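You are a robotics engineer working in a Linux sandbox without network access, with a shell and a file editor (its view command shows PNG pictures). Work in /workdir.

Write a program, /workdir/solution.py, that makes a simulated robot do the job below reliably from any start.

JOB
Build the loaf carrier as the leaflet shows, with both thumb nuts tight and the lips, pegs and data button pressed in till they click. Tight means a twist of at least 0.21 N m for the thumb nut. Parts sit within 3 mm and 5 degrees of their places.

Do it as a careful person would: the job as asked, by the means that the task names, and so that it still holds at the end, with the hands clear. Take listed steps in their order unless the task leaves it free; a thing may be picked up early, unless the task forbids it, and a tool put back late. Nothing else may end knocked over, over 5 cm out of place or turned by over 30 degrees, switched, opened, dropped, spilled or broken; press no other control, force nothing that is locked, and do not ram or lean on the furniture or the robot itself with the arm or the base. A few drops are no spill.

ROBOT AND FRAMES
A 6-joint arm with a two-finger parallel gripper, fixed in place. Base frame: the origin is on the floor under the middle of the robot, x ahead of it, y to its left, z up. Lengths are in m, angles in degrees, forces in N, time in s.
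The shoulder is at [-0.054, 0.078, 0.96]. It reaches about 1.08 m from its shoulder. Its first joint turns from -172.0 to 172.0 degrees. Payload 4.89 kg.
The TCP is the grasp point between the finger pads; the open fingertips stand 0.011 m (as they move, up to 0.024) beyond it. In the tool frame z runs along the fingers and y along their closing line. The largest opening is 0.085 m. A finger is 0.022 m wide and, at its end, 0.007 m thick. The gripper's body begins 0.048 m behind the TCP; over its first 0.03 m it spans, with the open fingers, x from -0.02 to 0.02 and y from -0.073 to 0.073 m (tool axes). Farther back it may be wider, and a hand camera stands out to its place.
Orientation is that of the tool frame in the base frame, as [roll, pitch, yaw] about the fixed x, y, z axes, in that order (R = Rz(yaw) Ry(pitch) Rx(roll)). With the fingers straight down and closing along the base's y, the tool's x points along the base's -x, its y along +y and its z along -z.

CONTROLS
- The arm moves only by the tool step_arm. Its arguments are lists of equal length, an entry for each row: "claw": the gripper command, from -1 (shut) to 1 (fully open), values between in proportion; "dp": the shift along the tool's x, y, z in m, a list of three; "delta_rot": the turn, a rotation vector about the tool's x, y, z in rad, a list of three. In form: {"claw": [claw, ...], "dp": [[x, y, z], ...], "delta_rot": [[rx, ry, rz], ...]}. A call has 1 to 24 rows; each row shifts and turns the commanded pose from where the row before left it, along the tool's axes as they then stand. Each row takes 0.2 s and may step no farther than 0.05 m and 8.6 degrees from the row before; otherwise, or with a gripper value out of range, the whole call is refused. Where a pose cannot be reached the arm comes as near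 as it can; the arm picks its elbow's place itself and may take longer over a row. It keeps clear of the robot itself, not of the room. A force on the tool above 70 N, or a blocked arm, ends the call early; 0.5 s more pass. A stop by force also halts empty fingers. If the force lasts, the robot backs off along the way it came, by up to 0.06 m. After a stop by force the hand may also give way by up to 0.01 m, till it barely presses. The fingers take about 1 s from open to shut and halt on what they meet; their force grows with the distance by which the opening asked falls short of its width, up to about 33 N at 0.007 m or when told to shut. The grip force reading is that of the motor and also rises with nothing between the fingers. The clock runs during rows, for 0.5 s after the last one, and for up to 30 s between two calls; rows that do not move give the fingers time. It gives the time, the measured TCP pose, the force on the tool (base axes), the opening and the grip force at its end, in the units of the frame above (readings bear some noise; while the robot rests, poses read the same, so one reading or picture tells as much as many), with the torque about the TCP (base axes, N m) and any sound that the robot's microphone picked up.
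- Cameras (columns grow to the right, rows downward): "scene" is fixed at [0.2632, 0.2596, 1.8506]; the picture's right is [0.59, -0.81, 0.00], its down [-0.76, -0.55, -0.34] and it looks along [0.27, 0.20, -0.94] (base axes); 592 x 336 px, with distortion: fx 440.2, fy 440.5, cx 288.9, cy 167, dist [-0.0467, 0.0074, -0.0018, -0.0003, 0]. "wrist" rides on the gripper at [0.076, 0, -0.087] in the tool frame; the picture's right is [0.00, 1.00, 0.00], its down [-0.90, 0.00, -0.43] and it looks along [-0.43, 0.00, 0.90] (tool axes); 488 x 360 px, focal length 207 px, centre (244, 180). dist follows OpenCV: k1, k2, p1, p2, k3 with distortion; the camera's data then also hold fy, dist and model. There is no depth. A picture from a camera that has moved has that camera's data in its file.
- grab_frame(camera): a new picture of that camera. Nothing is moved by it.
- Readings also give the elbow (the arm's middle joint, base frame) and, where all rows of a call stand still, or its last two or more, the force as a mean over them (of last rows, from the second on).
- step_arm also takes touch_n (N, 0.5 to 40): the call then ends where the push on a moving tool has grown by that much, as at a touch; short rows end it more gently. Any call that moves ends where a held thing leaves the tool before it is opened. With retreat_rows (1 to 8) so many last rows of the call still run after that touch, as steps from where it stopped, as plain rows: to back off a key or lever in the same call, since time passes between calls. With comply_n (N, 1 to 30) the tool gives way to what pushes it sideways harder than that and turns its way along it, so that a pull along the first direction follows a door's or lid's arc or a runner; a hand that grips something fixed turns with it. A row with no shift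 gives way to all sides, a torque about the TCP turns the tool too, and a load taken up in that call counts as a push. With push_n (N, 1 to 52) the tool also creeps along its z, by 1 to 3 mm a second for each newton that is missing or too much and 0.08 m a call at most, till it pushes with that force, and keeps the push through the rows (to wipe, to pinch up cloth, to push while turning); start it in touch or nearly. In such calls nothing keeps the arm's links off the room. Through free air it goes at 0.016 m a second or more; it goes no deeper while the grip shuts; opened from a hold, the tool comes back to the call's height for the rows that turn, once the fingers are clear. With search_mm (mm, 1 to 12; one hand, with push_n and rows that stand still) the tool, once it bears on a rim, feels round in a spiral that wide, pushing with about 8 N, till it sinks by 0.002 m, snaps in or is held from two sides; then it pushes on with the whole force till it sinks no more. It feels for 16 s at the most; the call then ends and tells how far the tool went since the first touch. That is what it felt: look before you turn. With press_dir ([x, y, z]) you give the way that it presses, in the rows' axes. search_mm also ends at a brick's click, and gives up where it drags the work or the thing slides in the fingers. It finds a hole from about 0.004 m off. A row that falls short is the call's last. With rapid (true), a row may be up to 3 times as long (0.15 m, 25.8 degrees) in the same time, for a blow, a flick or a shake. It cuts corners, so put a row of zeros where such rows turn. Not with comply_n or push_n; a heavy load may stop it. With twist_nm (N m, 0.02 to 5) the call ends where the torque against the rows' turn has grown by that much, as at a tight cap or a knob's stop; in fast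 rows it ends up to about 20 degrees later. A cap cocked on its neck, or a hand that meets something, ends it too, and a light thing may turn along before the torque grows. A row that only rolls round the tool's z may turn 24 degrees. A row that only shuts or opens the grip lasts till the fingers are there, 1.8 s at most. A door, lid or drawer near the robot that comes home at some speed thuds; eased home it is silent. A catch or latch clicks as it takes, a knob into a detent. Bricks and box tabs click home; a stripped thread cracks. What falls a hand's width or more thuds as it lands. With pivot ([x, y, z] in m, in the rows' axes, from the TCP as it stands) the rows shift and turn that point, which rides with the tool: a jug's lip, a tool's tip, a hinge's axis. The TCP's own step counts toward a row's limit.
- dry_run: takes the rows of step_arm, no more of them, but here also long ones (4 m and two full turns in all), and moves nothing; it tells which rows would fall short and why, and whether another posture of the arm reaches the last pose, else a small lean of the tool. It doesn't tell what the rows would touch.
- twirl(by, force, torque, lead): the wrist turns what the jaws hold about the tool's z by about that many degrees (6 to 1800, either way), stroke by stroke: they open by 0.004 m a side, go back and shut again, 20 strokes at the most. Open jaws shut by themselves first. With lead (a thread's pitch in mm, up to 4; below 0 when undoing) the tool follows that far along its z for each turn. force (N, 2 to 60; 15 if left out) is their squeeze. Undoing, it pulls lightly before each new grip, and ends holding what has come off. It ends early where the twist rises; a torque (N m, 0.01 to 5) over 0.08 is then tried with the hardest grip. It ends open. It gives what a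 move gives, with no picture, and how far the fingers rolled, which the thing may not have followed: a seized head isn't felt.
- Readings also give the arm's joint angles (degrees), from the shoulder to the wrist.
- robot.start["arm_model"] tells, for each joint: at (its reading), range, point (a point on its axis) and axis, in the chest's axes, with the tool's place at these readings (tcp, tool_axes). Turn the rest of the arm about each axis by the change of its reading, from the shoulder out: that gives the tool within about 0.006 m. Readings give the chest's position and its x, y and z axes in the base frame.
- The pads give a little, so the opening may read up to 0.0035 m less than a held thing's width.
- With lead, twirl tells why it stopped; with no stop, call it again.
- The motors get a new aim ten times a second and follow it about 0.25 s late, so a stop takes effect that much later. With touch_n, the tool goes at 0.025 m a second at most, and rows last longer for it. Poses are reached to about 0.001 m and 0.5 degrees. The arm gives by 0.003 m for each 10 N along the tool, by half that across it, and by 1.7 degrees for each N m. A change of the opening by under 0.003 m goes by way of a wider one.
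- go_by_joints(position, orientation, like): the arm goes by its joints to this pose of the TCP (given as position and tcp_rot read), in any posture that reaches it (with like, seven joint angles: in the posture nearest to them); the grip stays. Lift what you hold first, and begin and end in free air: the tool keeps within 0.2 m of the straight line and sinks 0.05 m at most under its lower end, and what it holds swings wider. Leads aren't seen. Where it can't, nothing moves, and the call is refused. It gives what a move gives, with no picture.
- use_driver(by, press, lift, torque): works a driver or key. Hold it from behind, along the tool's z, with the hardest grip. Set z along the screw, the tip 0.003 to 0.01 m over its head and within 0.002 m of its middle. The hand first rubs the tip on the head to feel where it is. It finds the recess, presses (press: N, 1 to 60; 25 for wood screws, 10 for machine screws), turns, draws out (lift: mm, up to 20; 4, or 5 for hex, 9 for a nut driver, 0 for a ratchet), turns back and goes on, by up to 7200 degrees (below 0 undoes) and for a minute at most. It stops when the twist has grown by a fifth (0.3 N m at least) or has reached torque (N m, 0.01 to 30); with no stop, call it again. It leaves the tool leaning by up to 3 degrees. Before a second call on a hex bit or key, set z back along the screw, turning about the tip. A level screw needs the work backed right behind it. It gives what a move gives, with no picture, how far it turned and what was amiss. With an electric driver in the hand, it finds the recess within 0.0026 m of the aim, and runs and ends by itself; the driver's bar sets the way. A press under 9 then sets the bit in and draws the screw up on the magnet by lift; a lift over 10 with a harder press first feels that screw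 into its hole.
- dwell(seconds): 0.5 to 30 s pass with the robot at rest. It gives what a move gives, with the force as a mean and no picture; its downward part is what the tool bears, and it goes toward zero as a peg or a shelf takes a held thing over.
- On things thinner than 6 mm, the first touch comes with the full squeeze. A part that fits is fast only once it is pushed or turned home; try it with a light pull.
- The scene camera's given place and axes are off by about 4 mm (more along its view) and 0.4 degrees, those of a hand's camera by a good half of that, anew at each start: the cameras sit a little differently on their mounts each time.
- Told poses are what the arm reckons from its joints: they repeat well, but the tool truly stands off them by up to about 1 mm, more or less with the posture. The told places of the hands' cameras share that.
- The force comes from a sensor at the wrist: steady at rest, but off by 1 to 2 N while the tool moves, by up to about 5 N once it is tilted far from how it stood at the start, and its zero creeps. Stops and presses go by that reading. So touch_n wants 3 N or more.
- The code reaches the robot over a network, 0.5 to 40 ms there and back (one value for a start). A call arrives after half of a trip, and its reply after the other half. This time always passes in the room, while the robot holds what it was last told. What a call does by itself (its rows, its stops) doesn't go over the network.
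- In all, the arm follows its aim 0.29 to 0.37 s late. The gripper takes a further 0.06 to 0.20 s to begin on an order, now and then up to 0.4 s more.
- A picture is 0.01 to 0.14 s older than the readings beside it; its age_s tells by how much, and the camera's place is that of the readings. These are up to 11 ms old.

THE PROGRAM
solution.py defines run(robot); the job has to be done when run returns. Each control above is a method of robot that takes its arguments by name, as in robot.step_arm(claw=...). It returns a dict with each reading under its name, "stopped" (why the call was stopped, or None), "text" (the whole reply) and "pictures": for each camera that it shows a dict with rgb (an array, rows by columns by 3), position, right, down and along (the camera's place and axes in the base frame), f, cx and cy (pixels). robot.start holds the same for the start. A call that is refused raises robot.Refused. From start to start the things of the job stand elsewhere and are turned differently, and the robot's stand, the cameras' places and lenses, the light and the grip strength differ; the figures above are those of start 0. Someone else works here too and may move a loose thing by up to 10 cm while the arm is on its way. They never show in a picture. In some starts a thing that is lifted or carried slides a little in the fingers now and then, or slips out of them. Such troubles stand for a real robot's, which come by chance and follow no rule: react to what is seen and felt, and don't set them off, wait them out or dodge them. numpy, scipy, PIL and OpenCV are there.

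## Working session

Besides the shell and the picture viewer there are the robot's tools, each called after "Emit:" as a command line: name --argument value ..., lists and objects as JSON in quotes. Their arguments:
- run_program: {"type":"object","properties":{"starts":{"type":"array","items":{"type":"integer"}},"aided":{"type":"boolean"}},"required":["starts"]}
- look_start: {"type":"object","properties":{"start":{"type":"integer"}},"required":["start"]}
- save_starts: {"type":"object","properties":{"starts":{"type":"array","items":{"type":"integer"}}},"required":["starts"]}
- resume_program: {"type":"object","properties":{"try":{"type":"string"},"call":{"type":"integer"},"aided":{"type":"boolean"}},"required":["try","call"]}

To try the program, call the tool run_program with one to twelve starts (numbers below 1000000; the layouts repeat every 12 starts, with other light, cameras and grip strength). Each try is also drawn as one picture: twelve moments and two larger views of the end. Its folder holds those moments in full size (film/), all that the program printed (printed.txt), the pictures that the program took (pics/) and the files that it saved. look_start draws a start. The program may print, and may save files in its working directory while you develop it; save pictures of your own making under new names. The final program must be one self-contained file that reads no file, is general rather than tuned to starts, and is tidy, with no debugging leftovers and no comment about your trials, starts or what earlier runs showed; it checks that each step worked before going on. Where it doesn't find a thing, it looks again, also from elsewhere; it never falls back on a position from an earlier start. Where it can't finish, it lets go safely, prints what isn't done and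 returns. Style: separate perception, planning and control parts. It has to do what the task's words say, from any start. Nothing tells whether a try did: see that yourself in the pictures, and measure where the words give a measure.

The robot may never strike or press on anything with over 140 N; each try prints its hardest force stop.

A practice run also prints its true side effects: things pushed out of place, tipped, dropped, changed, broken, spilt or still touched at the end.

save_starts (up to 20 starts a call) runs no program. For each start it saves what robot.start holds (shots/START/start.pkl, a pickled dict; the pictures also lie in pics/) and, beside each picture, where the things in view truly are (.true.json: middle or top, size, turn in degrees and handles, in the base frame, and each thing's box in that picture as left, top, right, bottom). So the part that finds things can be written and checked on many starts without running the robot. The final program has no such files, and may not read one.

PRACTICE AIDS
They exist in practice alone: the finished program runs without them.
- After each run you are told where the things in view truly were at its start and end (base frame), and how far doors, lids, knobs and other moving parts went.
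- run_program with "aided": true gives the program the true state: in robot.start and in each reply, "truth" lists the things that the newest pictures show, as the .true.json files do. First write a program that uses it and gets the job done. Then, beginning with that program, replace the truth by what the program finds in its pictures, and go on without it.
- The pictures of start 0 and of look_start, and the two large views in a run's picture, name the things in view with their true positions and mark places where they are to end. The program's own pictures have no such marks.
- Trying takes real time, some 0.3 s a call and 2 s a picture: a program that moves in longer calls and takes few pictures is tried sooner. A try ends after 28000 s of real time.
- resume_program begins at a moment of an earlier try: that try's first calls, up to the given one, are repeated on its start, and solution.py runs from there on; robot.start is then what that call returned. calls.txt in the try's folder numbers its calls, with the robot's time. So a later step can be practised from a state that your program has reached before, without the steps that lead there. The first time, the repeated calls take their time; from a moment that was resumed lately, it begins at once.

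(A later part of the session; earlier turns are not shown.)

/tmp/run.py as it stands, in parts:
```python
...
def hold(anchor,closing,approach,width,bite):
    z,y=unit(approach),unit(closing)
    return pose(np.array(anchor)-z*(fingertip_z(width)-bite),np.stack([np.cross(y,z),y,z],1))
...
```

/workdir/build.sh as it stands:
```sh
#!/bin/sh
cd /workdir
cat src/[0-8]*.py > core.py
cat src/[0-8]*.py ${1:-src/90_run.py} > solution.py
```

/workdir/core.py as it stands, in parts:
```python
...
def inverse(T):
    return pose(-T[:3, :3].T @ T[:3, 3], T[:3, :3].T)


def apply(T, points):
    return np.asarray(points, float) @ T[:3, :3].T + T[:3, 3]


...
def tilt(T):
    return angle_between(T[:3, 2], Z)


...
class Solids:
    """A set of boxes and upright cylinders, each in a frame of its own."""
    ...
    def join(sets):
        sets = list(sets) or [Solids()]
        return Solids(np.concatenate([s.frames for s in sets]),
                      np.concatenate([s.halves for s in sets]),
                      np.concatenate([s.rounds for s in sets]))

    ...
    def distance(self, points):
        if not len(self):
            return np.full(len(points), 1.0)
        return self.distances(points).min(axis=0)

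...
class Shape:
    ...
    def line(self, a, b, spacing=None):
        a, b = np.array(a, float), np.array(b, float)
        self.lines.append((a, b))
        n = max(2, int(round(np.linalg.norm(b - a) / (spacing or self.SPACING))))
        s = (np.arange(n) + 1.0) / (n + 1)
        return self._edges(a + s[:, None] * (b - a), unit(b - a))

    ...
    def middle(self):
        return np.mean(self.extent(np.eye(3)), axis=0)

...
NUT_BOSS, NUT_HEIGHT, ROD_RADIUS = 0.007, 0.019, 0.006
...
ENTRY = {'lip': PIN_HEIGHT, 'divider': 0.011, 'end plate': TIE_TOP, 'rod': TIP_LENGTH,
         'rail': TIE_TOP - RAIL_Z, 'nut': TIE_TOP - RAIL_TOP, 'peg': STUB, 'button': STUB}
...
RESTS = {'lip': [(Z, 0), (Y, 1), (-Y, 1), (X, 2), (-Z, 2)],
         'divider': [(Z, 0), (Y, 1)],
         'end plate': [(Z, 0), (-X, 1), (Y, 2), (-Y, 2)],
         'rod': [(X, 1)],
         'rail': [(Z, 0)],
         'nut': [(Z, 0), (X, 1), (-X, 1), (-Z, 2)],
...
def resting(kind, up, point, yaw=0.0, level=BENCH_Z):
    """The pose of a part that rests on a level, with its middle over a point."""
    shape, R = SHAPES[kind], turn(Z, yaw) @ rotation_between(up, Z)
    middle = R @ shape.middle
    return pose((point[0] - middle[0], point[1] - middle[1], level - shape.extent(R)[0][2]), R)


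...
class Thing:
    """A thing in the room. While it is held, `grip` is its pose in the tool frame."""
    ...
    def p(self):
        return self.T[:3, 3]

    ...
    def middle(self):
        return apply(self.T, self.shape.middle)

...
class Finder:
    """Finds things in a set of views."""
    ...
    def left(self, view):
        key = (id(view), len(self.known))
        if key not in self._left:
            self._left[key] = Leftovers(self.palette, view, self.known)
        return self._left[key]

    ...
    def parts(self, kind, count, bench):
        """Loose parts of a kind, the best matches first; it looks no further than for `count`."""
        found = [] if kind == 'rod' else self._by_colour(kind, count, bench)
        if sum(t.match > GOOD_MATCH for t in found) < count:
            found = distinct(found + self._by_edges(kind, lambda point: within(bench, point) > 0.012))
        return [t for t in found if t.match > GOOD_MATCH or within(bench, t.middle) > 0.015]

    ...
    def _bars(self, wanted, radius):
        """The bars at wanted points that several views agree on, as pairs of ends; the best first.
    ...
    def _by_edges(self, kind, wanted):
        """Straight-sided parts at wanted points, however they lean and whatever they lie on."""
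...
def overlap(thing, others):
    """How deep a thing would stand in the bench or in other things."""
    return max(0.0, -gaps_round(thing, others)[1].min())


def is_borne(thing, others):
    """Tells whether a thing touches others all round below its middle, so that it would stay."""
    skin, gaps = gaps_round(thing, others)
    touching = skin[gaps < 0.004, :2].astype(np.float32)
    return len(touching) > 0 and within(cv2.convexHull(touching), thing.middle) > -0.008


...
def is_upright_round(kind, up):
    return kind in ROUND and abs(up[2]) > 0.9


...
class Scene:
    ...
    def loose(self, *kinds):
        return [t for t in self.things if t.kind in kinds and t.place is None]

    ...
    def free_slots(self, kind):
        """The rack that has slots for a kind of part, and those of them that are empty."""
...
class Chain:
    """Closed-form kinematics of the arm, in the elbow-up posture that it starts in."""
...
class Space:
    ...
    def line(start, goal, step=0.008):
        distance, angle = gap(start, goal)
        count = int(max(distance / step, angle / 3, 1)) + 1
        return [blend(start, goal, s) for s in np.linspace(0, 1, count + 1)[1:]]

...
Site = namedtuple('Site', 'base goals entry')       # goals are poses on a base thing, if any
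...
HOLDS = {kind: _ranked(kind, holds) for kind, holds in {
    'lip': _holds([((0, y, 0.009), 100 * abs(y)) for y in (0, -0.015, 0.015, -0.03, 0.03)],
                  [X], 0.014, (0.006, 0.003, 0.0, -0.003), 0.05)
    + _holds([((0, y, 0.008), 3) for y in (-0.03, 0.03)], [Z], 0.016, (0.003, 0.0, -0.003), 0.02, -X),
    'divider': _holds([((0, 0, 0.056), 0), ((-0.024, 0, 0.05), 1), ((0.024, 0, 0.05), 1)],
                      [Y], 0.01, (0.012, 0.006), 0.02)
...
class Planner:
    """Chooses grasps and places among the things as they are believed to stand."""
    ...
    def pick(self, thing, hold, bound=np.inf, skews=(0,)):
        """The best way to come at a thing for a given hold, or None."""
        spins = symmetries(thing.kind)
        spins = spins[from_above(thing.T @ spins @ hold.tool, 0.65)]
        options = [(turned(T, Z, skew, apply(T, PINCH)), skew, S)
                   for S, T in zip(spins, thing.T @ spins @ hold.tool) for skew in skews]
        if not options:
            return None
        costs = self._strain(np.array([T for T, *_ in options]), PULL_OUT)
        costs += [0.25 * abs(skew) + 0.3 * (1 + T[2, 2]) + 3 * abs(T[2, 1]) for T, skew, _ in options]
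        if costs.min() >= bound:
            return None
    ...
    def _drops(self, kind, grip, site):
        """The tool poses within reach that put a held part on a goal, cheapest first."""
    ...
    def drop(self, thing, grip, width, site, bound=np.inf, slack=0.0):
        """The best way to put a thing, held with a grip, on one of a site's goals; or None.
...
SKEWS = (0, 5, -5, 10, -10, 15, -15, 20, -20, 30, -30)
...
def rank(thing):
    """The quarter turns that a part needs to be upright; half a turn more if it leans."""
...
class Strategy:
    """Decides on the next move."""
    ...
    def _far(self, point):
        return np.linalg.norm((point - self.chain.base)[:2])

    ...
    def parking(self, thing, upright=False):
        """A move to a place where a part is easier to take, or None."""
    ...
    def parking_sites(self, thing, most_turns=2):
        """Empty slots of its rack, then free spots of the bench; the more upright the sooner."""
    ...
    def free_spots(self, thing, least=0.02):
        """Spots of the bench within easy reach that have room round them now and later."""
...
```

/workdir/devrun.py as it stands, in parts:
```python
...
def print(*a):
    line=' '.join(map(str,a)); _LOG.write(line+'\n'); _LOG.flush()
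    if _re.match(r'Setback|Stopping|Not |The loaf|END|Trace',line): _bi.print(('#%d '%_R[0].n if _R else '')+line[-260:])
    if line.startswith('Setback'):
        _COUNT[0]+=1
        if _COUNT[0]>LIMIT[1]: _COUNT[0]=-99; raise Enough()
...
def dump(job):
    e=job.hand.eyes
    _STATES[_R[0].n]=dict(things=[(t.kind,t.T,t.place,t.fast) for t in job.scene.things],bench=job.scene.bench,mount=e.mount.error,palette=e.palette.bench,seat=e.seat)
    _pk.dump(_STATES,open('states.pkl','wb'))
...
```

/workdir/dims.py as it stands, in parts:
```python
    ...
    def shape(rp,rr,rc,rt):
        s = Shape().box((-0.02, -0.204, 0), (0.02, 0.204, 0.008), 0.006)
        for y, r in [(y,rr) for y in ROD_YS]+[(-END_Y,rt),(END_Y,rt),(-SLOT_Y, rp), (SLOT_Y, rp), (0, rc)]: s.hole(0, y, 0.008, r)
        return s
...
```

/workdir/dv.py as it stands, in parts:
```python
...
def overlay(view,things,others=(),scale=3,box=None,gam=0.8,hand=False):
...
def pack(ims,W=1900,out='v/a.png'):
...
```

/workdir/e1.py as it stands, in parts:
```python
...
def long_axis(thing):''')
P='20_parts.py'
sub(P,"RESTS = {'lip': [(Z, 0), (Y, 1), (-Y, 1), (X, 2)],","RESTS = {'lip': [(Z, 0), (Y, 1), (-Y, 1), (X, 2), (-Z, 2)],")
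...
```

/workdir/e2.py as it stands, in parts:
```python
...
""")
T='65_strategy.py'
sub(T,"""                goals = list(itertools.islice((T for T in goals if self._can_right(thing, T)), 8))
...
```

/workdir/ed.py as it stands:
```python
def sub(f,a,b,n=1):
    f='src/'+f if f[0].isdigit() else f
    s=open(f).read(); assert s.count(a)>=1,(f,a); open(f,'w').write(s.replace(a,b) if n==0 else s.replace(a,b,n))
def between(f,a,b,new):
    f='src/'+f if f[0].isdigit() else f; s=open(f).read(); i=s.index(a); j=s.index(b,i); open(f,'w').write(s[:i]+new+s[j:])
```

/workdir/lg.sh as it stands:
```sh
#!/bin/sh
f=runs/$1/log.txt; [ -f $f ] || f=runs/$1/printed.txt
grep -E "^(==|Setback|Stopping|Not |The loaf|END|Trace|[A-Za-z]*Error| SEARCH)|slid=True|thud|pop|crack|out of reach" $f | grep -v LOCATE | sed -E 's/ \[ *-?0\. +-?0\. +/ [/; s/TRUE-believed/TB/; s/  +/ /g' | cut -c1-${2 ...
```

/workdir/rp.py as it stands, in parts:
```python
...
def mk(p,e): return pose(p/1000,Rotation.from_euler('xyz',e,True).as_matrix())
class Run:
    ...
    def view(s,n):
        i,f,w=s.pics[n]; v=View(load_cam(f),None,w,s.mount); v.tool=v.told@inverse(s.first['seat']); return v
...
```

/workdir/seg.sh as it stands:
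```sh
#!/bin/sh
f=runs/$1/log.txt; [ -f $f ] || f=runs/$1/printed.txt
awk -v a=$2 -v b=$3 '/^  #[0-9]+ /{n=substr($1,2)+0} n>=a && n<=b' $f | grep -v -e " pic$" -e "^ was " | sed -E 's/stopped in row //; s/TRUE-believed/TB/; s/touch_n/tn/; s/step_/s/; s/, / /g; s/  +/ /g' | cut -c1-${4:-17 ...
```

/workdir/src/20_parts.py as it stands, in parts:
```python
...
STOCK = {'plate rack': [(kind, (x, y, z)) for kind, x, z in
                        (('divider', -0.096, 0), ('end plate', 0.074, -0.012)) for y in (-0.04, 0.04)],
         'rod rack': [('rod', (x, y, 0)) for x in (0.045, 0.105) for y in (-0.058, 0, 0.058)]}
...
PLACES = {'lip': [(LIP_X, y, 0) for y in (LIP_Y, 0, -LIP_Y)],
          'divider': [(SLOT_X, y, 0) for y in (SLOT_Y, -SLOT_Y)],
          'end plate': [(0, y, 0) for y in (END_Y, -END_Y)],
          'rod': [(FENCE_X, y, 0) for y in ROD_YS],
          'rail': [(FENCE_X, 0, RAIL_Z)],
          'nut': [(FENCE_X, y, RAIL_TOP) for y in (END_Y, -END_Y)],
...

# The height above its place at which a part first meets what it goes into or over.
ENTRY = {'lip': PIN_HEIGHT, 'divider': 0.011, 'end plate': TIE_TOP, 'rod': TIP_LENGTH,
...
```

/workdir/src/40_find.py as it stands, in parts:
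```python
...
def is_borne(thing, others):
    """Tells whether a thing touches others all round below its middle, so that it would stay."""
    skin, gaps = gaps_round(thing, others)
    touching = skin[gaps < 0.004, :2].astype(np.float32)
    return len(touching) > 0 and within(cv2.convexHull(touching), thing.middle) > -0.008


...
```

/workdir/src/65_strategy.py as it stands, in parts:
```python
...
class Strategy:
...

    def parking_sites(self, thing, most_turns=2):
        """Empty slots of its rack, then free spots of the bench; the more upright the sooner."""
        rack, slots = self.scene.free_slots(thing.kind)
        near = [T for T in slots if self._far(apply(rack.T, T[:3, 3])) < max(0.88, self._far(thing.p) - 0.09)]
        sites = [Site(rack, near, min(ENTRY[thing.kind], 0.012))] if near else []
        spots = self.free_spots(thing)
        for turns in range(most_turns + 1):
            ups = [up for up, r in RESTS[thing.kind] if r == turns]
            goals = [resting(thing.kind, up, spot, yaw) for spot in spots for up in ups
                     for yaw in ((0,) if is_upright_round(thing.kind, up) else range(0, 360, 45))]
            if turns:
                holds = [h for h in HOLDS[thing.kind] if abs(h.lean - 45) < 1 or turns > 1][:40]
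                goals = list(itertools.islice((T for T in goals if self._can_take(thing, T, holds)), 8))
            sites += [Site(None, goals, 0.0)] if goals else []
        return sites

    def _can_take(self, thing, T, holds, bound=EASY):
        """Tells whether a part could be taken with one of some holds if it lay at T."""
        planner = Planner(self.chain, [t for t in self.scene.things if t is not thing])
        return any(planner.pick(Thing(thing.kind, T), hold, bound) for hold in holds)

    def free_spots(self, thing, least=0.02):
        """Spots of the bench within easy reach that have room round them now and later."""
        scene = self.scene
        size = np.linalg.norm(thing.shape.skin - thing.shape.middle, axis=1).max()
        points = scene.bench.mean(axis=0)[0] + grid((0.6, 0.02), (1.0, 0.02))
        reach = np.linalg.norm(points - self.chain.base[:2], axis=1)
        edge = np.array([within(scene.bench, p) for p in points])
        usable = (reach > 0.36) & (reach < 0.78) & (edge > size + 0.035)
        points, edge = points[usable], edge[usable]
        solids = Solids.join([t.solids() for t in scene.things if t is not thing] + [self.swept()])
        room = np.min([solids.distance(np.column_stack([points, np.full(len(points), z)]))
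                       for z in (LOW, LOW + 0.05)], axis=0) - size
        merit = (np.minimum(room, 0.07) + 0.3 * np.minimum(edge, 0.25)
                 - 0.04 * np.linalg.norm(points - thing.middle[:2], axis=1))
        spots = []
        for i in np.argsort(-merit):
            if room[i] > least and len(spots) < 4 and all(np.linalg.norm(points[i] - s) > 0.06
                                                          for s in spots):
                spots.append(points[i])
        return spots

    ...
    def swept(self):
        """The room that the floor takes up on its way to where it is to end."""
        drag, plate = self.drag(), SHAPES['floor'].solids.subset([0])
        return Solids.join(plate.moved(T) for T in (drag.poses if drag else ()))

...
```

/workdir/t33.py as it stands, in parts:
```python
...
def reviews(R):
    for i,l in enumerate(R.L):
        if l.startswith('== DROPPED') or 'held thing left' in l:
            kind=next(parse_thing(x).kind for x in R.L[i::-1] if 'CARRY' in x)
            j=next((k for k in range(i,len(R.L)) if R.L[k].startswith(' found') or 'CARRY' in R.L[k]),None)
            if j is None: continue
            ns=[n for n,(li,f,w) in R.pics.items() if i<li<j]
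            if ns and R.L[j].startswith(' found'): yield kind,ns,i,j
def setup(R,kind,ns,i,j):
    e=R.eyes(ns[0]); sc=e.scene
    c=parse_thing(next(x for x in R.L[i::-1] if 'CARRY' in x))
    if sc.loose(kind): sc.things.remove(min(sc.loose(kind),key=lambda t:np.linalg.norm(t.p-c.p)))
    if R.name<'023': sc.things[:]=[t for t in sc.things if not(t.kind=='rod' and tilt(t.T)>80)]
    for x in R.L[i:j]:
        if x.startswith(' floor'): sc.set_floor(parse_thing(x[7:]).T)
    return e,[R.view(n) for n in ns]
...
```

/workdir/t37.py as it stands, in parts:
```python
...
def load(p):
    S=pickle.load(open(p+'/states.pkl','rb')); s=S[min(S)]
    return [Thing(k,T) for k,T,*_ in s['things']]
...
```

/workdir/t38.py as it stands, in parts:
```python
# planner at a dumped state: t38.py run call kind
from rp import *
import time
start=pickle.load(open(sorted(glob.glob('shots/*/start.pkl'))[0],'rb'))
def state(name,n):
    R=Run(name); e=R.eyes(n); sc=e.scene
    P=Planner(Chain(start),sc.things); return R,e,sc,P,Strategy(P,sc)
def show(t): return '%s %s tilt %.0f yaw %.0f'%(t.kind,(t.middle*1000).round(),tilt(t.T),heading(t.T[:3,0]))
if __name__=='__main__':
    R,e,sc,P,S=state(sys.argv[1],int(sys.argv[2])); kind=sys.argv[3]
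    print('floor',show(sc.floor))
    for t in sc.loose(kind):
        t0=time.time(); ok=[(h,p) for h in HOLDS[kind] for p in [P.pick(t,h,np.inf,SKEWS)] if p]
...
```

```bash
cd /workdir; cat > t43.py <<'EOF'
from t38 import *
from t33 import *
import core
R=Run(sys.argv[1]); n0=int(sys.argv[2])
kind,ns,i,j=next(r for r in reviews(R) if r[1][0]==n0)
e,V=setup(R,kind,ns,i,j); sc=e.scene
fn='/tmp/found_%s_%d.pkl'%(R.name,n0)
if os.path.exists(fn): T=pickle.load(open(fn,'rb'))
else:
    T=Finder(e.palette,V,sc.things).parts(kind,1,sc.bench)[0].T; pickle.dump(T,open(fn,'wb'))
t=Thing(kind,T); sc.things.append(t); P=Planner(Chain(start),sc.things); S=Strategy(P,sc)
print(show(t),rank(t),T[:3,:3].round(2))
t0=time.time(); ok=[(h,p) for h in HOLDS[kind] for p in [P.pick(t,h,np.inf,SKEWS)] if p]
print('picks',len(ok),[(round(h.lean),round(h.width*1000),round(h.cost+p.cost,1)) for h,p in ok[:12]],'%.0fs'%(time.time()-t0))
m=S.parking(t,upright=True) or S.parking(t); print(m and (show(m.thing),m.cost,m.hold.lean,m.hold.width,m.site.base and m.site.base.kind),'%.0fs'%(time.time()-t0))
EOF
python t43.py 030_start137 170; sed -i 's/from_above(thing.T @ spins @ hold.tool, 0.65)/from_above(thing.T @ spins @ hold.tool, 0.8)/' src/60_grasps.py; ./build.sh devrun.py; python t43.py 030_start137 170; grep -n "end plate" runs/028_start109/log.txt | tail -5 | cut -c1-200; ls runs/028_start109
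```

```text
end plate [659.5 737.  750.9] [48.27  0.09  0.23] m 0.00 2.5 [[ 1.   -0.    0.  ]
 [ 0.    0.67 -0.75]
 [-0.    0.75  0.67]]
picks 0 [] 0s
None 0s
end plate [659.5 737.  750.9] [48.27  0.09  0.23] m 0.00 2.5 [[ 1.   -0.    0.  ]
 [ 0.    0.67 -0.75]
 [-0.    0.75  0.67]]
picks 208 [(7, 16, np.float64(13.0)), (7, 16, np.float64(13.1)), (15, 16, np.float64(10.3)), (15, 16, np.float64(10.4)), (25, 16, np.float64(9.9)), (25, 16, np.float64(10.0)), (35, 16, np.float64(10.2)), (35, 16, np.float64(10.3)), (0, 16, np.float64(3.9)), (0, 16, np.float64(4.1)), (7, 16, np.float64(4.0)), (7, 16, np.float64(4.9))] 5s
None 5s
503: found end plate [887.4 975.3 764.5] [-82.5   7.  159.2] m0.57 (18.2s)
506: track end plate [885.6 976.8 764.5] [-82.5   7.  158. ] m0.04 TRUE-believed [-103.2 -145.8   29.9] yaw -90.0 tilt 20
507: reconsidered False end plate [820.9 944.  806.1] [-47.5  90.    0. ] m0.24 TRUE-believed [-100.  -208.8   -4.1] yaw -90.0 tilt 20 (3.9s)
508:Stopping: skip a end plate is nowhere to be seen
510:Not mounted and fast: 2 x end plate, 6 x rod, 1 x rail, 2 x nut, 1 x button, 2 x peg.
calls.txt
film
film.png
log.txt
pics
printed.txt
solution.py
states.pkl
```

```bash
cd /workdir; cat >> t43.py <<'EOF'
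for site in S.parking_sites(t,2):
    print(site.base and site.base.kind,len(site.goals),[(g[:3,3]*1000).round() for g in site.goals[:3]])
    for h,p in ok[:40:4]:
        g=inverse(h.tool); print('  ',round(h.lean),len(P._drops(kind,g,site)),P.drop(t,g,h.width,site) is not None, P.pick(t,h) is not None, id(h) in t.failed)
print([show(x) for x in sc.things if x.kind in('end plate','divider')])
EOF
python t43.py 030_start137 170
```

```text
end plate [659.5 737.  750.9] [48.27  0.09  0.23] m 0.00 2.5 [[ 1.   -0.    0.  ]
 [ 0.    0.67 -0.75]
 [-0.    0.75  0.67]]
picks 208 [(7, 16, np.float64(13.0)), (7, 16, np.float64(13.1)), (15, 16, np.float64(10.3)), (15, 16, np.float64(10.4)), (25, 16, np.float64(9.9)), (25, 16, np.float64(10.0)), (35, 16, np.float64(10.2)), (35, 16, np.float64(10.3)), (0, 16, np.float64(3.9)), (0, 16, np.float64(4.1)), (7, 16, np.float64(4.0)), (7, 16, np.float64(4.9))] 5s
None 5s
['divider [634.2 378.7 756.2] [-0.    0.    3.89] m 0.00', 'divider [625.5 506.4 756.2] [-0.    0.    3.89] m 0.00', 'end plate [659.1 809.7 743.9] [ 0.   -0.    0.24] m 0.00', 'end plate [659.5 737.  750.9] [48.27  0.09  0.23] m 0.00']
```

```bash
cd /workdir; cat > t44.py <<'EOF'
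from t38 import *
for name in sorted(os.path.basename(p) for p in glob.glob('runs/023_*')+glob.glob('runs/030_*')):
    R=Run(name)
    n=next((n for n in sorted(R.st) if sum(1 for k,T,pl,f in R.st[n]['things'] if k=='divider' and pl is not None)==2),None)
    if n is None: continue
    R,e,sc,P,S=state(name,n); t=sc.loose('end plate')[0]
    rack,slots=sc.free_slots('end plate')
    print(name,int(name[9:])%12,[len(S.free_spots(t,l)) for l in (0.02,0.0,-0.015)],[round(S._far(x.p),2) for x in sc.loose('end plate')],[round(S._far(apply(rack.T,T[:3,3])),2) for T in slots])
EOF
python t44.py
```

```text
023_start12 0 [2, 2, 4] [np.float64(0.94), np.float64(1.01)] [np.float64(0.89)]
023_start15 3 [0, 0, 0] [np.float64(0.94), np.float64(1.0)] [np.float64(0.88)]
023_start16 4 [0, 0, 0] [np.float64(0.98), np.float64(1.03)] [np.float64(0.91)]
023_start18 6 [0, 1, 2] [np.float64(1.01), np.float64(1.07)] [np.float64(0.95)]
023_start19 7 [1, 1, 2] [np.float64(0.91), np.float64(0.97)] [np.float64(0.85)]
023_start22 10 [2, 3, 4] [np.float64(0.91), np.float64(0.98)] [np.float64(0.87)]
023_start23 11 [2, 2, 4] [np.float64(0.91), np.float64(0.98)] [np.float64(0.87)]
030_start132 0 [2, 3, 3] [np.float64(0.94), np.float64(1.01)] [np.float64(0.89)]
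030_start133 1 [0, 0, 1] [np.float64(0.98), np.float64(1.03)] [np.float64(0.9)]
030_start135 3 [0, 0, 0] [np.float64(0.94), np.float64(1.0)] [np.float64(0.88)]
030_start136 4 [0, 0, 0] [np.float64(0.97), np.float64(1.03)] [np.float64(0.9)]
030_start137 5 [0, 0, 2] [np.float64(0.94), np.float64(1.01)] [np.float64(0.89)]
030_start140 8 [2, 3, 4] [np.float64(0.98), np.float64(1.05)] [np.float64(0.93)]
030_start141 9 [4, 4, 4] [np.float64(0.7), np.float64(0.75)] [np.float64(0.62)]
```

```bash
cd /workdir; python - <<'EOF'
from ed import *
between('65_strategy.py','    def parking_sites(','    def _can_take(','''    def parking_sites(self, thing, most_turns=2):
        """Empty slots of its rack, then free spots of the bench; the more upright the sooner."""
        rack, slots = self.scene.free_slots(thing.kind)
        reach = np.inf if rank(thing) else max(0.88, self._far(thing.p) - 0.09)
        near = [T for T in slots if self._far(apply(rack.T, T[:3, 3])) < reach]
        sites = [Site(rack, near, min(ENTRY[thing.kind], 0.012))] if near else []
        spots, solids = self.free_spots(thing) or self.free_spots(thing, -0.04), self._obstacles(thing)
        for turns in range(most_turns + 1):
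            ups = [up for up, r in RESTS[thing.kind] if r == turns]
            goals = (resting(thing.kind, up, spot, yaw) for spot in spots for up in ups
                     for yaw in ((0,) if is_upright_round(thing.kind, up) else range(0, 360, 45)))
            goals = [T for T in goals if solids.distance(apply(T, thing.shape.skin)).min() > 0.012]
            if turns:
                holds = [h for h in HOLDS[thing.kind] if abs(h.lean - 45) < 1 or turns > 1][:40]
                goals = list(itertools.islice((T for T in goals if self._can_take(thing, T, holds)), 8))
            sites += [Site(None, goals, 0.0)] if goals else []
        return sites

    def _obstacles(self, thing):
        return Solids.join([t.solids() for t in self.scene.things if t is not thing] + [self.swept()])

''')
sub('65_strategy.py','''        usable = (reach > 0.36) & (reach < 0.78) & (edge > size + 0.035)
        points, edge = points[usable], edge[usable]
        solids = Solids.join([t.solids() for t in scene.things if t is not thing] + [self.swept()])
''','''        usable = (reach > 0.36) & (reach < (0.78 if least > 0 else 0.84)) & (edge > min(size, 0.065) + 0.035)
        points, edge, solids = points[usable], edge[usable], self._obstacles(thing)
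''')
EOF
./build.sh devrun.py; python t43.py 030_start137 170 | cut -c1-200 | head -30; cat > t44.py <<'EOF'
from t38 import *
for name in sorted(os.path.basename(p) for p in glob.glob('runs/023_*')+glob.glob('runs/030_*')):
    R=Run(name)
    n=next((n for n in sorted(R.st) if sum(1 for k,T,pl,f in R.st[n]['things'] if k=='divider' and pl is not None)==2),None)
    if n is None: continue
    R,e,sc,P,S=state(name,n); t=sc.loose('end plate')[0]; t0=time.time()
    print(name,int(name[9:])%12,[len(S.free_spots(t,l)) for l in (0.02,-0.04)],[(s.base and s.base.kind,len(s.goals),round(tilt(s.goals[0]))) for s in S.parking_sites(t)],round(time.time()-t0,1))
EOF
python t44.py
```

```text
end plate [659.5 737.  750.9] [48.27  0.09  0.23] m 0.00 2.5 [[ 1.   -0.    0.  ]
 [ 0.    0.67 -0.75]
 [-0.    0.75  0.67]]
picks 208 [(7, 16, np.float64(13.0)), (7, 16, np.float64(13.1)), (15, 16, np.float64(10.3)), (15, 16, np.float64(10.4)), (25, 16, np.float64(9.9)), (25, 16, np.float64(10.0)), (35, 16, np.float64(10.2
('end plate [659.5 737.  750.9] [48.27  0.09  0.23] m 0.00', np.float64(5.761195123492986), 14.999999999999996, 0.016, 'plate rack') 6s
plate rack 1 [array([-78.,   0.,   0.])]
   7 1 True False False
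   25 1 True False False
   0 0 False True False
   7 1 True True False
   15 1 True False False
   35 0 False False False
   45 0 False False False
   35 1 True False False
   0 0 False True False
   7 1 True False False
None 26 [array([791., 109., 740.]), array([791., 109., 740.]), array([791., 109., 740.])]
   7 24 True False False
   25 18 True False False
   0 24 True True False
   7 24 True True False
   15 24 True False False
   35 15 True False False
   45 14 True False False
   35 18 True False False
   0 24 True True False
   7 24 True False False
None 8 [array([791.,  51., 806.]), array([832.,  68., 806.]), array([832., 150., 806.])]
   7 0 False False False
   25 6 True False False
023_start12 0 [2, 4] [(None, 16, 0), (None, 8, 90)] 1.3
023_start15 3 [0, 4] [('plate rack', 1, 0), (None, 18, 0), (None, 8, 90)] 2.5
023_start16 4 [0, 4] [(None, 22, 0), (None, 8, 90)] 2.6
023_start18 6 [1, 4] [(None, 8, 0), (None, 5, 90)] 0.8
023_start19 7 [1, 4] [('plate rack', 1, 0), (None, 8, 0), (None, 5, 90)] 0.7
023_start22 10 [2, 4] [('plate rack', 1, 0), (None, 16, 0), (None, 8, 90)] 1.4
023_start23 11 [2, 4] [('plate rack', 1, 0), (None, 16, 0), (None, 8, 90)] 1.3
030_start132 0 [3, 4] [(None, 24, 0), (None, 8, 90)] 2.0
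030_start133 1 [0, 4] [(None, 26, 0), (None, 8, 90)] 2.5
030_start135 3 [0, 4] [('plate rack', 1, 0), (None, 18, 0), (None, 8, 90)] 2.6
030_start136 4 [0, 4] [(None, 26, 0), (None, 8, 90)] 2.6
030_start137 5 [0, 4] [(None, 26, 0), (None, 8, 90)] 2.5
030_start140 8 [3, 4] [(None, 24, 0), (None, 8, 90)] 1.7
030_start141 9 [4, 4] [('plate rack', 1, 0), (None, 32, 0), (None, 8, 90)] 2.3
```

```bash
cd /workdir; ./lg.sh 030_start136 170 | sed -n 12,60p; sed -n 96,160p src/40_find.py
```

```text
== t289 #150 CARRY end plate [758.9 679.1 743.9] [0.] m0.00 -> floor cost 0.7 lean 35 open 32
== t328 #170 CARRY end plate [759.1 758.8 744. ] [0.1] m0.00 -> plate rack cost 4.7 lean 55 open 32
== t354 #186 CARRY end plate [607.1 718.6 756. ] [-0.4] m0.57 -> floor cost 0.3 lean 7 open 32
== t389 #204 CARRY rod [713.7 -27.8 756. ] [-0.5] m0.73 -> floor cost 0.0 lean 0 open 28
== t417 #220 CARRY rod [713.9 30.1 756. ] [-0.5] m0.61 -> floor cost 0.0 lean 0 open 28
 #228 t431 step_9 [ 736.2 196.7 1027.6] [-179.9, -0.1, -178.4] F[-0.4, 0.1, 0.3] T[0.01, -0.05, 0.03] w31.7 heard=thud
== DROPPED rod [ 737. 196. 1030.] 7 9
Setback: a part has slipped in the fingers.
== t434 #230 REVIEW [ 736. 196. 1029.]
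== t460 #244 SEARCH
== t552 #286 CARRY rod [714. 87.9 756. ] [-0.5] m0.66 -> floor cost 0.0 lean 0 open 28
Setback: the rod does not look as expected.
== t560 #288 REVIEW [713. 87. 814.]
== t576 #296 SEARCH
== t720 #363 CARRY rod [774.1 -27.9 756. ] [-0.5] m0.68 -> floor cost 0.0 lean 0 open 28
== t751 #379 CARRY rod [774.2 30.1 755.9] [-0.5] m0.67 -> floor cost 0.0 lean 0 open 28
 #387 t764 step_8 [ 774.8 152.5 1054.6] [-179.7, -0.1, 179.9] F[-0.2, 0.2, -0.1] T[-0.01, -0.04, 0.02] w31.7 heard=thud
== DROPPED rod [ 774. 153. 1055.] 6 8
Setback: a part has slipped in the fingers.
== t768 #389 REVIEW [ 775. 152. 1054.]
== t830 #412 CARRY rod [680.5 45.4 862.9] [ 180. 25.9 -127.9] m0.61 -> floor cost 0.2 lean 0 open 28
== t858 #428 CARRY rod [723.6 29.1 762. ] [-81.3 90. 0. ] m0.61 -> rod rack cost 8.4 lean 55 open 28
== t891 #445 CARRY rod [712.4 -28.3 755.9] [-15.] m0.67 -> floor cost 0.0 lean 0 open 28
Setback: the rod could not be taken where it lay.
== t916 #461 REVIEW [1002. 998. 746.]
Setback: the rod could not be taken where it lay.
== t916 #461 REVIEW [720. 132. 746.]
Setback: the rod could not be taken where it lay.
== t960 #475 REVIEW [1002. 998. 746.]
Setback: the rod could not be taken where it lay.
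== t960 #475 REVIEW [720. 131. 746.]
Setback: the rod could not be taken where it lay.
== t1015 #489 REVIEW [1002. 998. 746.]
== t1015 #489 SEARCH
Stopping: skip a rod is nowhere to be seen
== t1240 #590 CARRY rail [554. 374.7 752.1] [-0.1] m0.92 -> floor cost 0.3 lean 0 open 56
 #599 t1263 step_8 [720.8 365.6 987.7] [179.7, 0.1, -84.4] F[-0.8, 0.4, -0.6] T[-0.06, -0.14, 0.04] w60.5 heard=thud
== DROPPED rail [722. 366. 989.] 6 8
Setback: a part has slipped in the fingers.
== t1267 #601 REVIEW [721. 366. 988.]
== t1314 #623 RAKE rail [617.3 374. 745.5] [-0. 16.2 4.9] m0.89 by [ 2. -26. 0.] force 0
Setback: the rail could not be taken where it lay.
== t1346 #628 REVIEW [618. 374. 749.]
== t1370 #642 RAKE rail [618.3 373.3 739.6] [4.7] m0.91 by [ 4. 26. 0.] force 0
Setback: the rail could not be taken where it lay.
== t1388 #647 REVIEW [618. 373. 744.]
== t1414 #661 RAKE rail [618.5 373.4 739.6] [4.6] m0.89 by [-2. 61. 0.] force 0
Setback: the rail could not be taken where it lay.
== t1434 #667 REVIEW [619. 373. 744.]
            own = own.grown(0.004 if thing.kind == 'leaflet' else 0.0025)
            tall = own.frames[:, 2, 3] > LOW + 0.015
            self.colours[view.cover(own.subset(~tall)) & alike] = EXPLAINED
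            self.colours[view.cover(own.subset(tall)) & alike] = UNKNOWN

    def _stray_lines(self, known, masked):
        """Line segments as pairs of pixels, without the masked ones and the known things' edges."""
        view = self.view
        lines = cv2.createLineSegmentDetector().detect(cv2.split(view.rgb)[0])[0]
        lines = np.reshape([] if lines is None else lines, (-1, 2, 2))
        lines = lines[np.linalg.norm(lines[:, 1] - lines[:, 0], axis=1) > 14]
        along = lines[:, 1:] - lines[:, :1]
        points = lines[:, :1] + np.linspace(0.1, 0.9, 7)[:, None] * along
        taken = sample(masked.astype(np.uint8), points, cv2.INTER_NEAREST) > 0
        for edges in filter(len, (Edges(thing, view, ()) for thing in known)):
            far, near = cKDTree(edges.pixels).query(points, k=[1, 2, 3], distance_upper_bound=8)
            near = np.minimum(near, len(edges) - 1)
            normals, offsets = edges.normals[near], points[:, :, None] - edges.pixels[near]
            parallel = np.abs((normals * unit(along)[:, :, None]).sum(axis=-1)) < 0.15
            taken |= ((far < 8) & parallel & (np.abs((normals * offsets).sum(axis=-1)) < 2)).any(axis=-1)
        return lines[taken.mean(axis=1) < 0.6]

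    @cached_property
    def distance_to_lines(self):
        blank = np.ones(self.view.rgb.shape[:2], np.uint8)
        cv2.polylines(blank, np.round(self.lines).astype(np.int32), False, 0)
        return cv2.distanceTransform(blank, cv2.DIST_L2, 3)

    def on_lines(self, points, blur):
        """How well some points fall on stray lines, from 0 to 1 for each."""
        pixels, depth = self.view.project(points)
        near = np.exp(-(sample(self.distance_to_lines, pixels) / blur) ** 2)
        return near * self.view.inside(pixels, depth)

    def support(self, ends, radius):
        """How much of the outlines of some round bars, given by their ends, is on stray lines."""
        across = radius * unit(np.cross(ends[:, 1] - ends[:, 0], ends[:, 0] - self.view.eye))
        points = ends[:, :1] + np.linspace(0, 1, 5)[:, None] * (ends[:, 1:] - ends[:, :1])
        return self.on_lines(np.hstack([points + across[:, None], points - across[:, None]]), 1.8).mean(axis=1)

    def bars_along(self, line, radius):
        """The round bars, at all heights and slopes, of which a line could be an edge."""
        heights = np.arange(BENCH_Z + radius, BENCH_Z + 0.14, 0.003)
        a, b = (self.view.on_level(pixel, heights) for pixel in line)
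        ends = np.stack(np.broadcast_arrays(a[:, None], b[None]), 2).reshape(-1, 2, 3)
        length = np.linalg.norm(ends[:, 1] - ends[:, 0], axis=1)
        ends = ends[(length > 0.025) & (length < 0.135)]
        across = radius * unit(np.cross(ends[:, 1] - ends[:, 0], ends[:, 0] - self.view.eye))
        return np.vstack([ends + across[:, None], ends - across[:, None]]) if radius else ends


class Overview:
    """What several views show of a level plane, seen from above."""

    def __init__(self, views, colours, level, low, high, cell):
        self.low, self.cell = np.array(low, float), cell
        self.size = tuple(np.ceil((np.array(high) - low) / cell).astype(int))
        points = np.dstack([self.place(np.moveaxis(np.indices(self.size), 0, 2)),
                            np.full(self.size, level)])
        self.votes = np.zeros((EXPLAINED + 1,) + self.size, np.float32)
        for view, picture in zip(views, colours):
            pixels, depth = view.project(points)
            seen = np.nonzero(view.inside(pixels, depth))
            column, row = np.round(pixels[seen]).astype(int).T
            weight = (0.3 / np.linalg.norm(points[seen] - view.eye, axis=1)) ** 3
```

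```bash
cd /workdir; ./seg.sh 030_start136 286 297 210; cat > t45.py <<'EOF'
from t38 import *
R,e,sc,P,S=state('030_start136',286)
V=[R.view(n) for n in R.pics if 288<=n<=296]; print([n for n in R.pics if 288<=n<=296])
t=min(sc.loose('rod'),key=lambda t:np.linalg.norm(t.p-(0.714,0.0879,0.756))); sc.things.remove(t)
print([show(x) for x in sc.loose('rod')])
f=Finder(e.palette,V,sc.things)
bars=f._bars(lambda p: np.linalg.norm(p[:2] - t.middle[:2]) < 0.08,ROD_RADIUS)
print((np.array(bars[:8])*1000).round().reshape(-1,6))
out=f._by_edges('rod',lambda p: np.linalg.norm(p[:2] - t.middle[:2]) < 0.08)
for x in out: print(show(x),x.match,overlap(x,sc.things),is_borne(x,sc.things))
ims=[]
for v in V:
    im=overlay(v,out[:1],sc.things,scale=2)
    for a,b in f.left(v).lines: cv2.line(im,tuple((2*a).astype(int)),tuple((2*b).astype(int)),(0,0,255),1)
    ims.append(im)
pack(ims,W=1970)
EOF
python t45.py
```

```text
 track rod [661.6 127.9 746. ] [ 0.2 90. 3.2] m0.61 TB [1.5 1.1 0. ] yaw 93.0 tilt 90
 reconsidered True rod [661.6 127.9 746. ] [ 0.2 90. 3.2] m0.61 TB [1.5 1.1 0. ] yaw 93.0 tilt 90 (2.8s)
== t552 #286 CARRY rod [714. 87.9 756. ] [-0. 0. -0.5] m0.66 -> floor cost 0.0 lean 0 open 28
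 #287 t560 s22 [714.7 87.7 909.2] [-179.9 -0.1 179.5] F[-0.4 0.7 0.5] T[-0.09 -0.05 0.03] w28.5 
 track rod [713.4 87.3 756. ] [-0. 0. -0.5] m0.14 TB [-15.5 -21.3 -3. ] yaw -102.0 tilt 26
Setback: the rod does not look as expected.
== t560 #288 REVIEW [713. 87. 814.]
 #289 t565 s15 [717.1 20.5 981.4] [-180.0 -5.8 92.8] F[-0.3 1.3 -0.2] T[-0.2 -0.02 0.01] w85.1 
 #291 t568 s14 [657.9 137.9 895.9] [-179.6 53.8 138.0] F[0.8 -0.3 0.3] T[0.07 0.12 0.09] w85.1 
 #293 t572 s13 [748.5 76.2 921.6] [-179.9 6.0 162.5] F[-0.1 0.1 0.5] T[0.0 0.0 0.05] w85.1 
 #295 t576 s16 [714.7 89.7 926.4] [179.7 19.0 -117.4] F[-0.4 0.1 0.8] T[-0.06 -0.04 0.0] w85.1 
 track rod [711.7 84.8 756. ] [-0. 0. -0.5] m0.15 TB [-13.7 -18.8 -3. ] yaw -102.0 tilt 26
 reconsidered True rod [681. 46. 862.9] [-180. 25.9 -128.1] m0.48 TB [1.4 0.1 0.3] yaw -102.0 tilt 26
 track rod [773.9 29.8 755.9] [ 0. 0. -0.5] m0.60 TB [1.1 0.2 0.1] yaw -90.0 tilt 0
 reconsidered True rod [773.9 29.8 755.9] [ 0. 0. -0.5] m0.60 TB [1.1 0.2 0.1] yaw -90.0 tilt 0
 track rod [774.6 88.4 756. ] [-0. 0. -0.5] m0.27 TB [17.4 2.6 -1. ] yaw -81.0 tilt 16
 reconsidered False rod [774.6 88.4 756. ] [-0. 0. -0.5] m0.27 TB [17.4 2.6 -1. ] yaw -81.0 tilt 16
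 track rod [661.6 129.5 745.9] [ 0.4 90. 2.5] m0.63 TB [1.4 0.4 0.1] yaw 93.0 tilt 90
 reconsidered True rod [661.6 129.5 745.9] [ 0.4 90. 2.5] m0.63 TB [1.4 0.4 0.1] yaw 93.0 tilt 90 (1.7s)
 height None rod [713.4 -27.9 756. ] [ 0. 0. -0.] m0.09 TB [61.6 -0.1 0. ] yaw -90.0 tilt 0
 height None rod [713.4 30.1 756. ] [ 0. 0. -0.] m0.12 TB [-15.4 35.9 -3. ] yaw -102.0 tilt 26
 height None rod [713.5 88.1 756. ] [ 0. 0. -0.] m0.13 TB [-15.5 -22.1 -3. ] yaw -102.0 tilt 26
 height None rod [773.5 88. 756. ] [ 0. 0. -0.] m0.27 TB [18.5 3. -1. ] yaw -81.0 tilt 16
 height None rod [764.3 395.9 756.3] [0. 0. 7.2] m0.02 TB [-7.3 64.2 0.7] yaw -52.0 tilt 0
 height None rod [772.3 332.4 756.3] [0. 0. 7.2] m0.00 TB [-15.3 127.6 0.7] yaw -52.0 tilt 0
 height None rod [780.4 268.9 756.3] [0. 0. 7.2] m0.08 TB [ -59.4 -136.9 -68.3] yaw 93.0 tilt 90
 height None rod [788.4 205.4 756.3] [0. 0. 7.2] m0.07 TB [ 3.6 -114.4 -1.3] yaw -81.0 tilt 16
 found 
== t576 #296 SEARCH
 #297 t587 s23 [ 714. -214.4 961.2] [-179.9 -5.8 97.3] F[-0.1 0.4 0.8] T[-0.06 -0.03 0.01] w85.1 
[288, 290, 292, 294, 296]
['rod [774. -28. 814.] tilt 0 yaw -0', 'rod [774.  30. 814.] tilt 0 yaw -0', 'rod [774.  88. 814.] tilt 0 yaw -0', 'rod [719. 131. 746.] tilt 90 yaw 3']
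[[683.  49. 859. 710.  82. 769.]
 [682.  48. 860. 704.  76. 785.]
 [702.  71. 793. 709.  84. 766.]
 [713.  87. 755. 683.  49. 857.]
 [688.  53. 838. 682.  49. 862.]
 [715.  89. 751. 690.  58. 832.]
 [716.  91. 747. 683.  48. 855.]
 [682.  48. 858. 715.  88. 750.]]
rod [697.  66. 811.] tilt 154 yaw -128 0.4933214537139691 0.0 False
```

```bash
cd /workdir; python - <<'EOF'
from ed import *
sub('40_find.py','''    """Tells whether a thing touches others all round below its middle, so that it would stay."""
''','''    """Tells whether a thing would stay: it touches others all round below its middle, or is
    a rod with one end in a hole."""
    holes = [apply(t.T, p) for t in others for p in ROD_HOLES.get(t.kind, ())]
    if thing.kind == 'rod' and any(np.linalg.norm(apply(thing.T, end * Z) - hole) < 0.007
                                   for end in (0, RAIL_Z) for hole in holes):
        return True
''')
sub('20_parts.py','''# The height above its place at''','''ROD_HOLES = {'floor': PLACES['rod'], 'rod rack': [p for _, p in STOCK['rod rack']]}

# The height above its place at''')
EOF
./build.sh devrun.py; cat > t45.py <<'EOF'
from t38 import *
R,e,sc,P,S=state('030_start136',286)
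V=[R.view(n) for n in R.pics if 288<=n<=296]
t=min(sc.loose('rod'),key=lambda t:np.linalg.norm(t.p-(0.714,0.0879,0.756))); t.T=mk(np.array([681,46,862.9]),[-180,25.9,-128.1])
t=min(sc.loose('rod'),key=lambda t:np.linalg.norm(t.p-(0.774,0.0879,0.756))); sc.things.remove(t)
f=Finder(e.palette,V,sc.things)
bars=f._bars(lambda p: np.linalg.norm(p[:2] - t.middle[:2]) < 0.08,ROD_RADIUS)
print((np.array(bars[:8])*1000).round().reshape(-1,6))
out=f._by_edges('rod',lambda p: np.linalg.norm(p[:2] - t.middle[:2]) < 0.08)
for x in out: print(show(x),x.match,overlap(x,sc.things),is_borne(x,sc.things))
ims=[]
for v in V[1:]:
    im=overlay(v,out[:1],sc.things,scale=2)
    for a,b in f.left(v).lines: cv2.line(im,tuple((2*a).astype(int)),tuple((2*b).astype(int)),(0,0,255),1)
    ims.append(im)
pack(ims,W=1970)
EOF
python t45.py
```

```text
[[806.  93. 857. 793.  90. 827.]
 [798.  91. 830. 780.  89. 812.]
 [783.  90. 818. 776.  88. 791.]
 [799.  90. 764. 799.  88. 794.]]
rod [792.  91. 822.] tilt 161 yaw 9 0.3124667380492446 0.0 False
rod [801.  90. 779.] tilt 5 yaw -81 0.07448167365058149 0.01476566750530095 True
```

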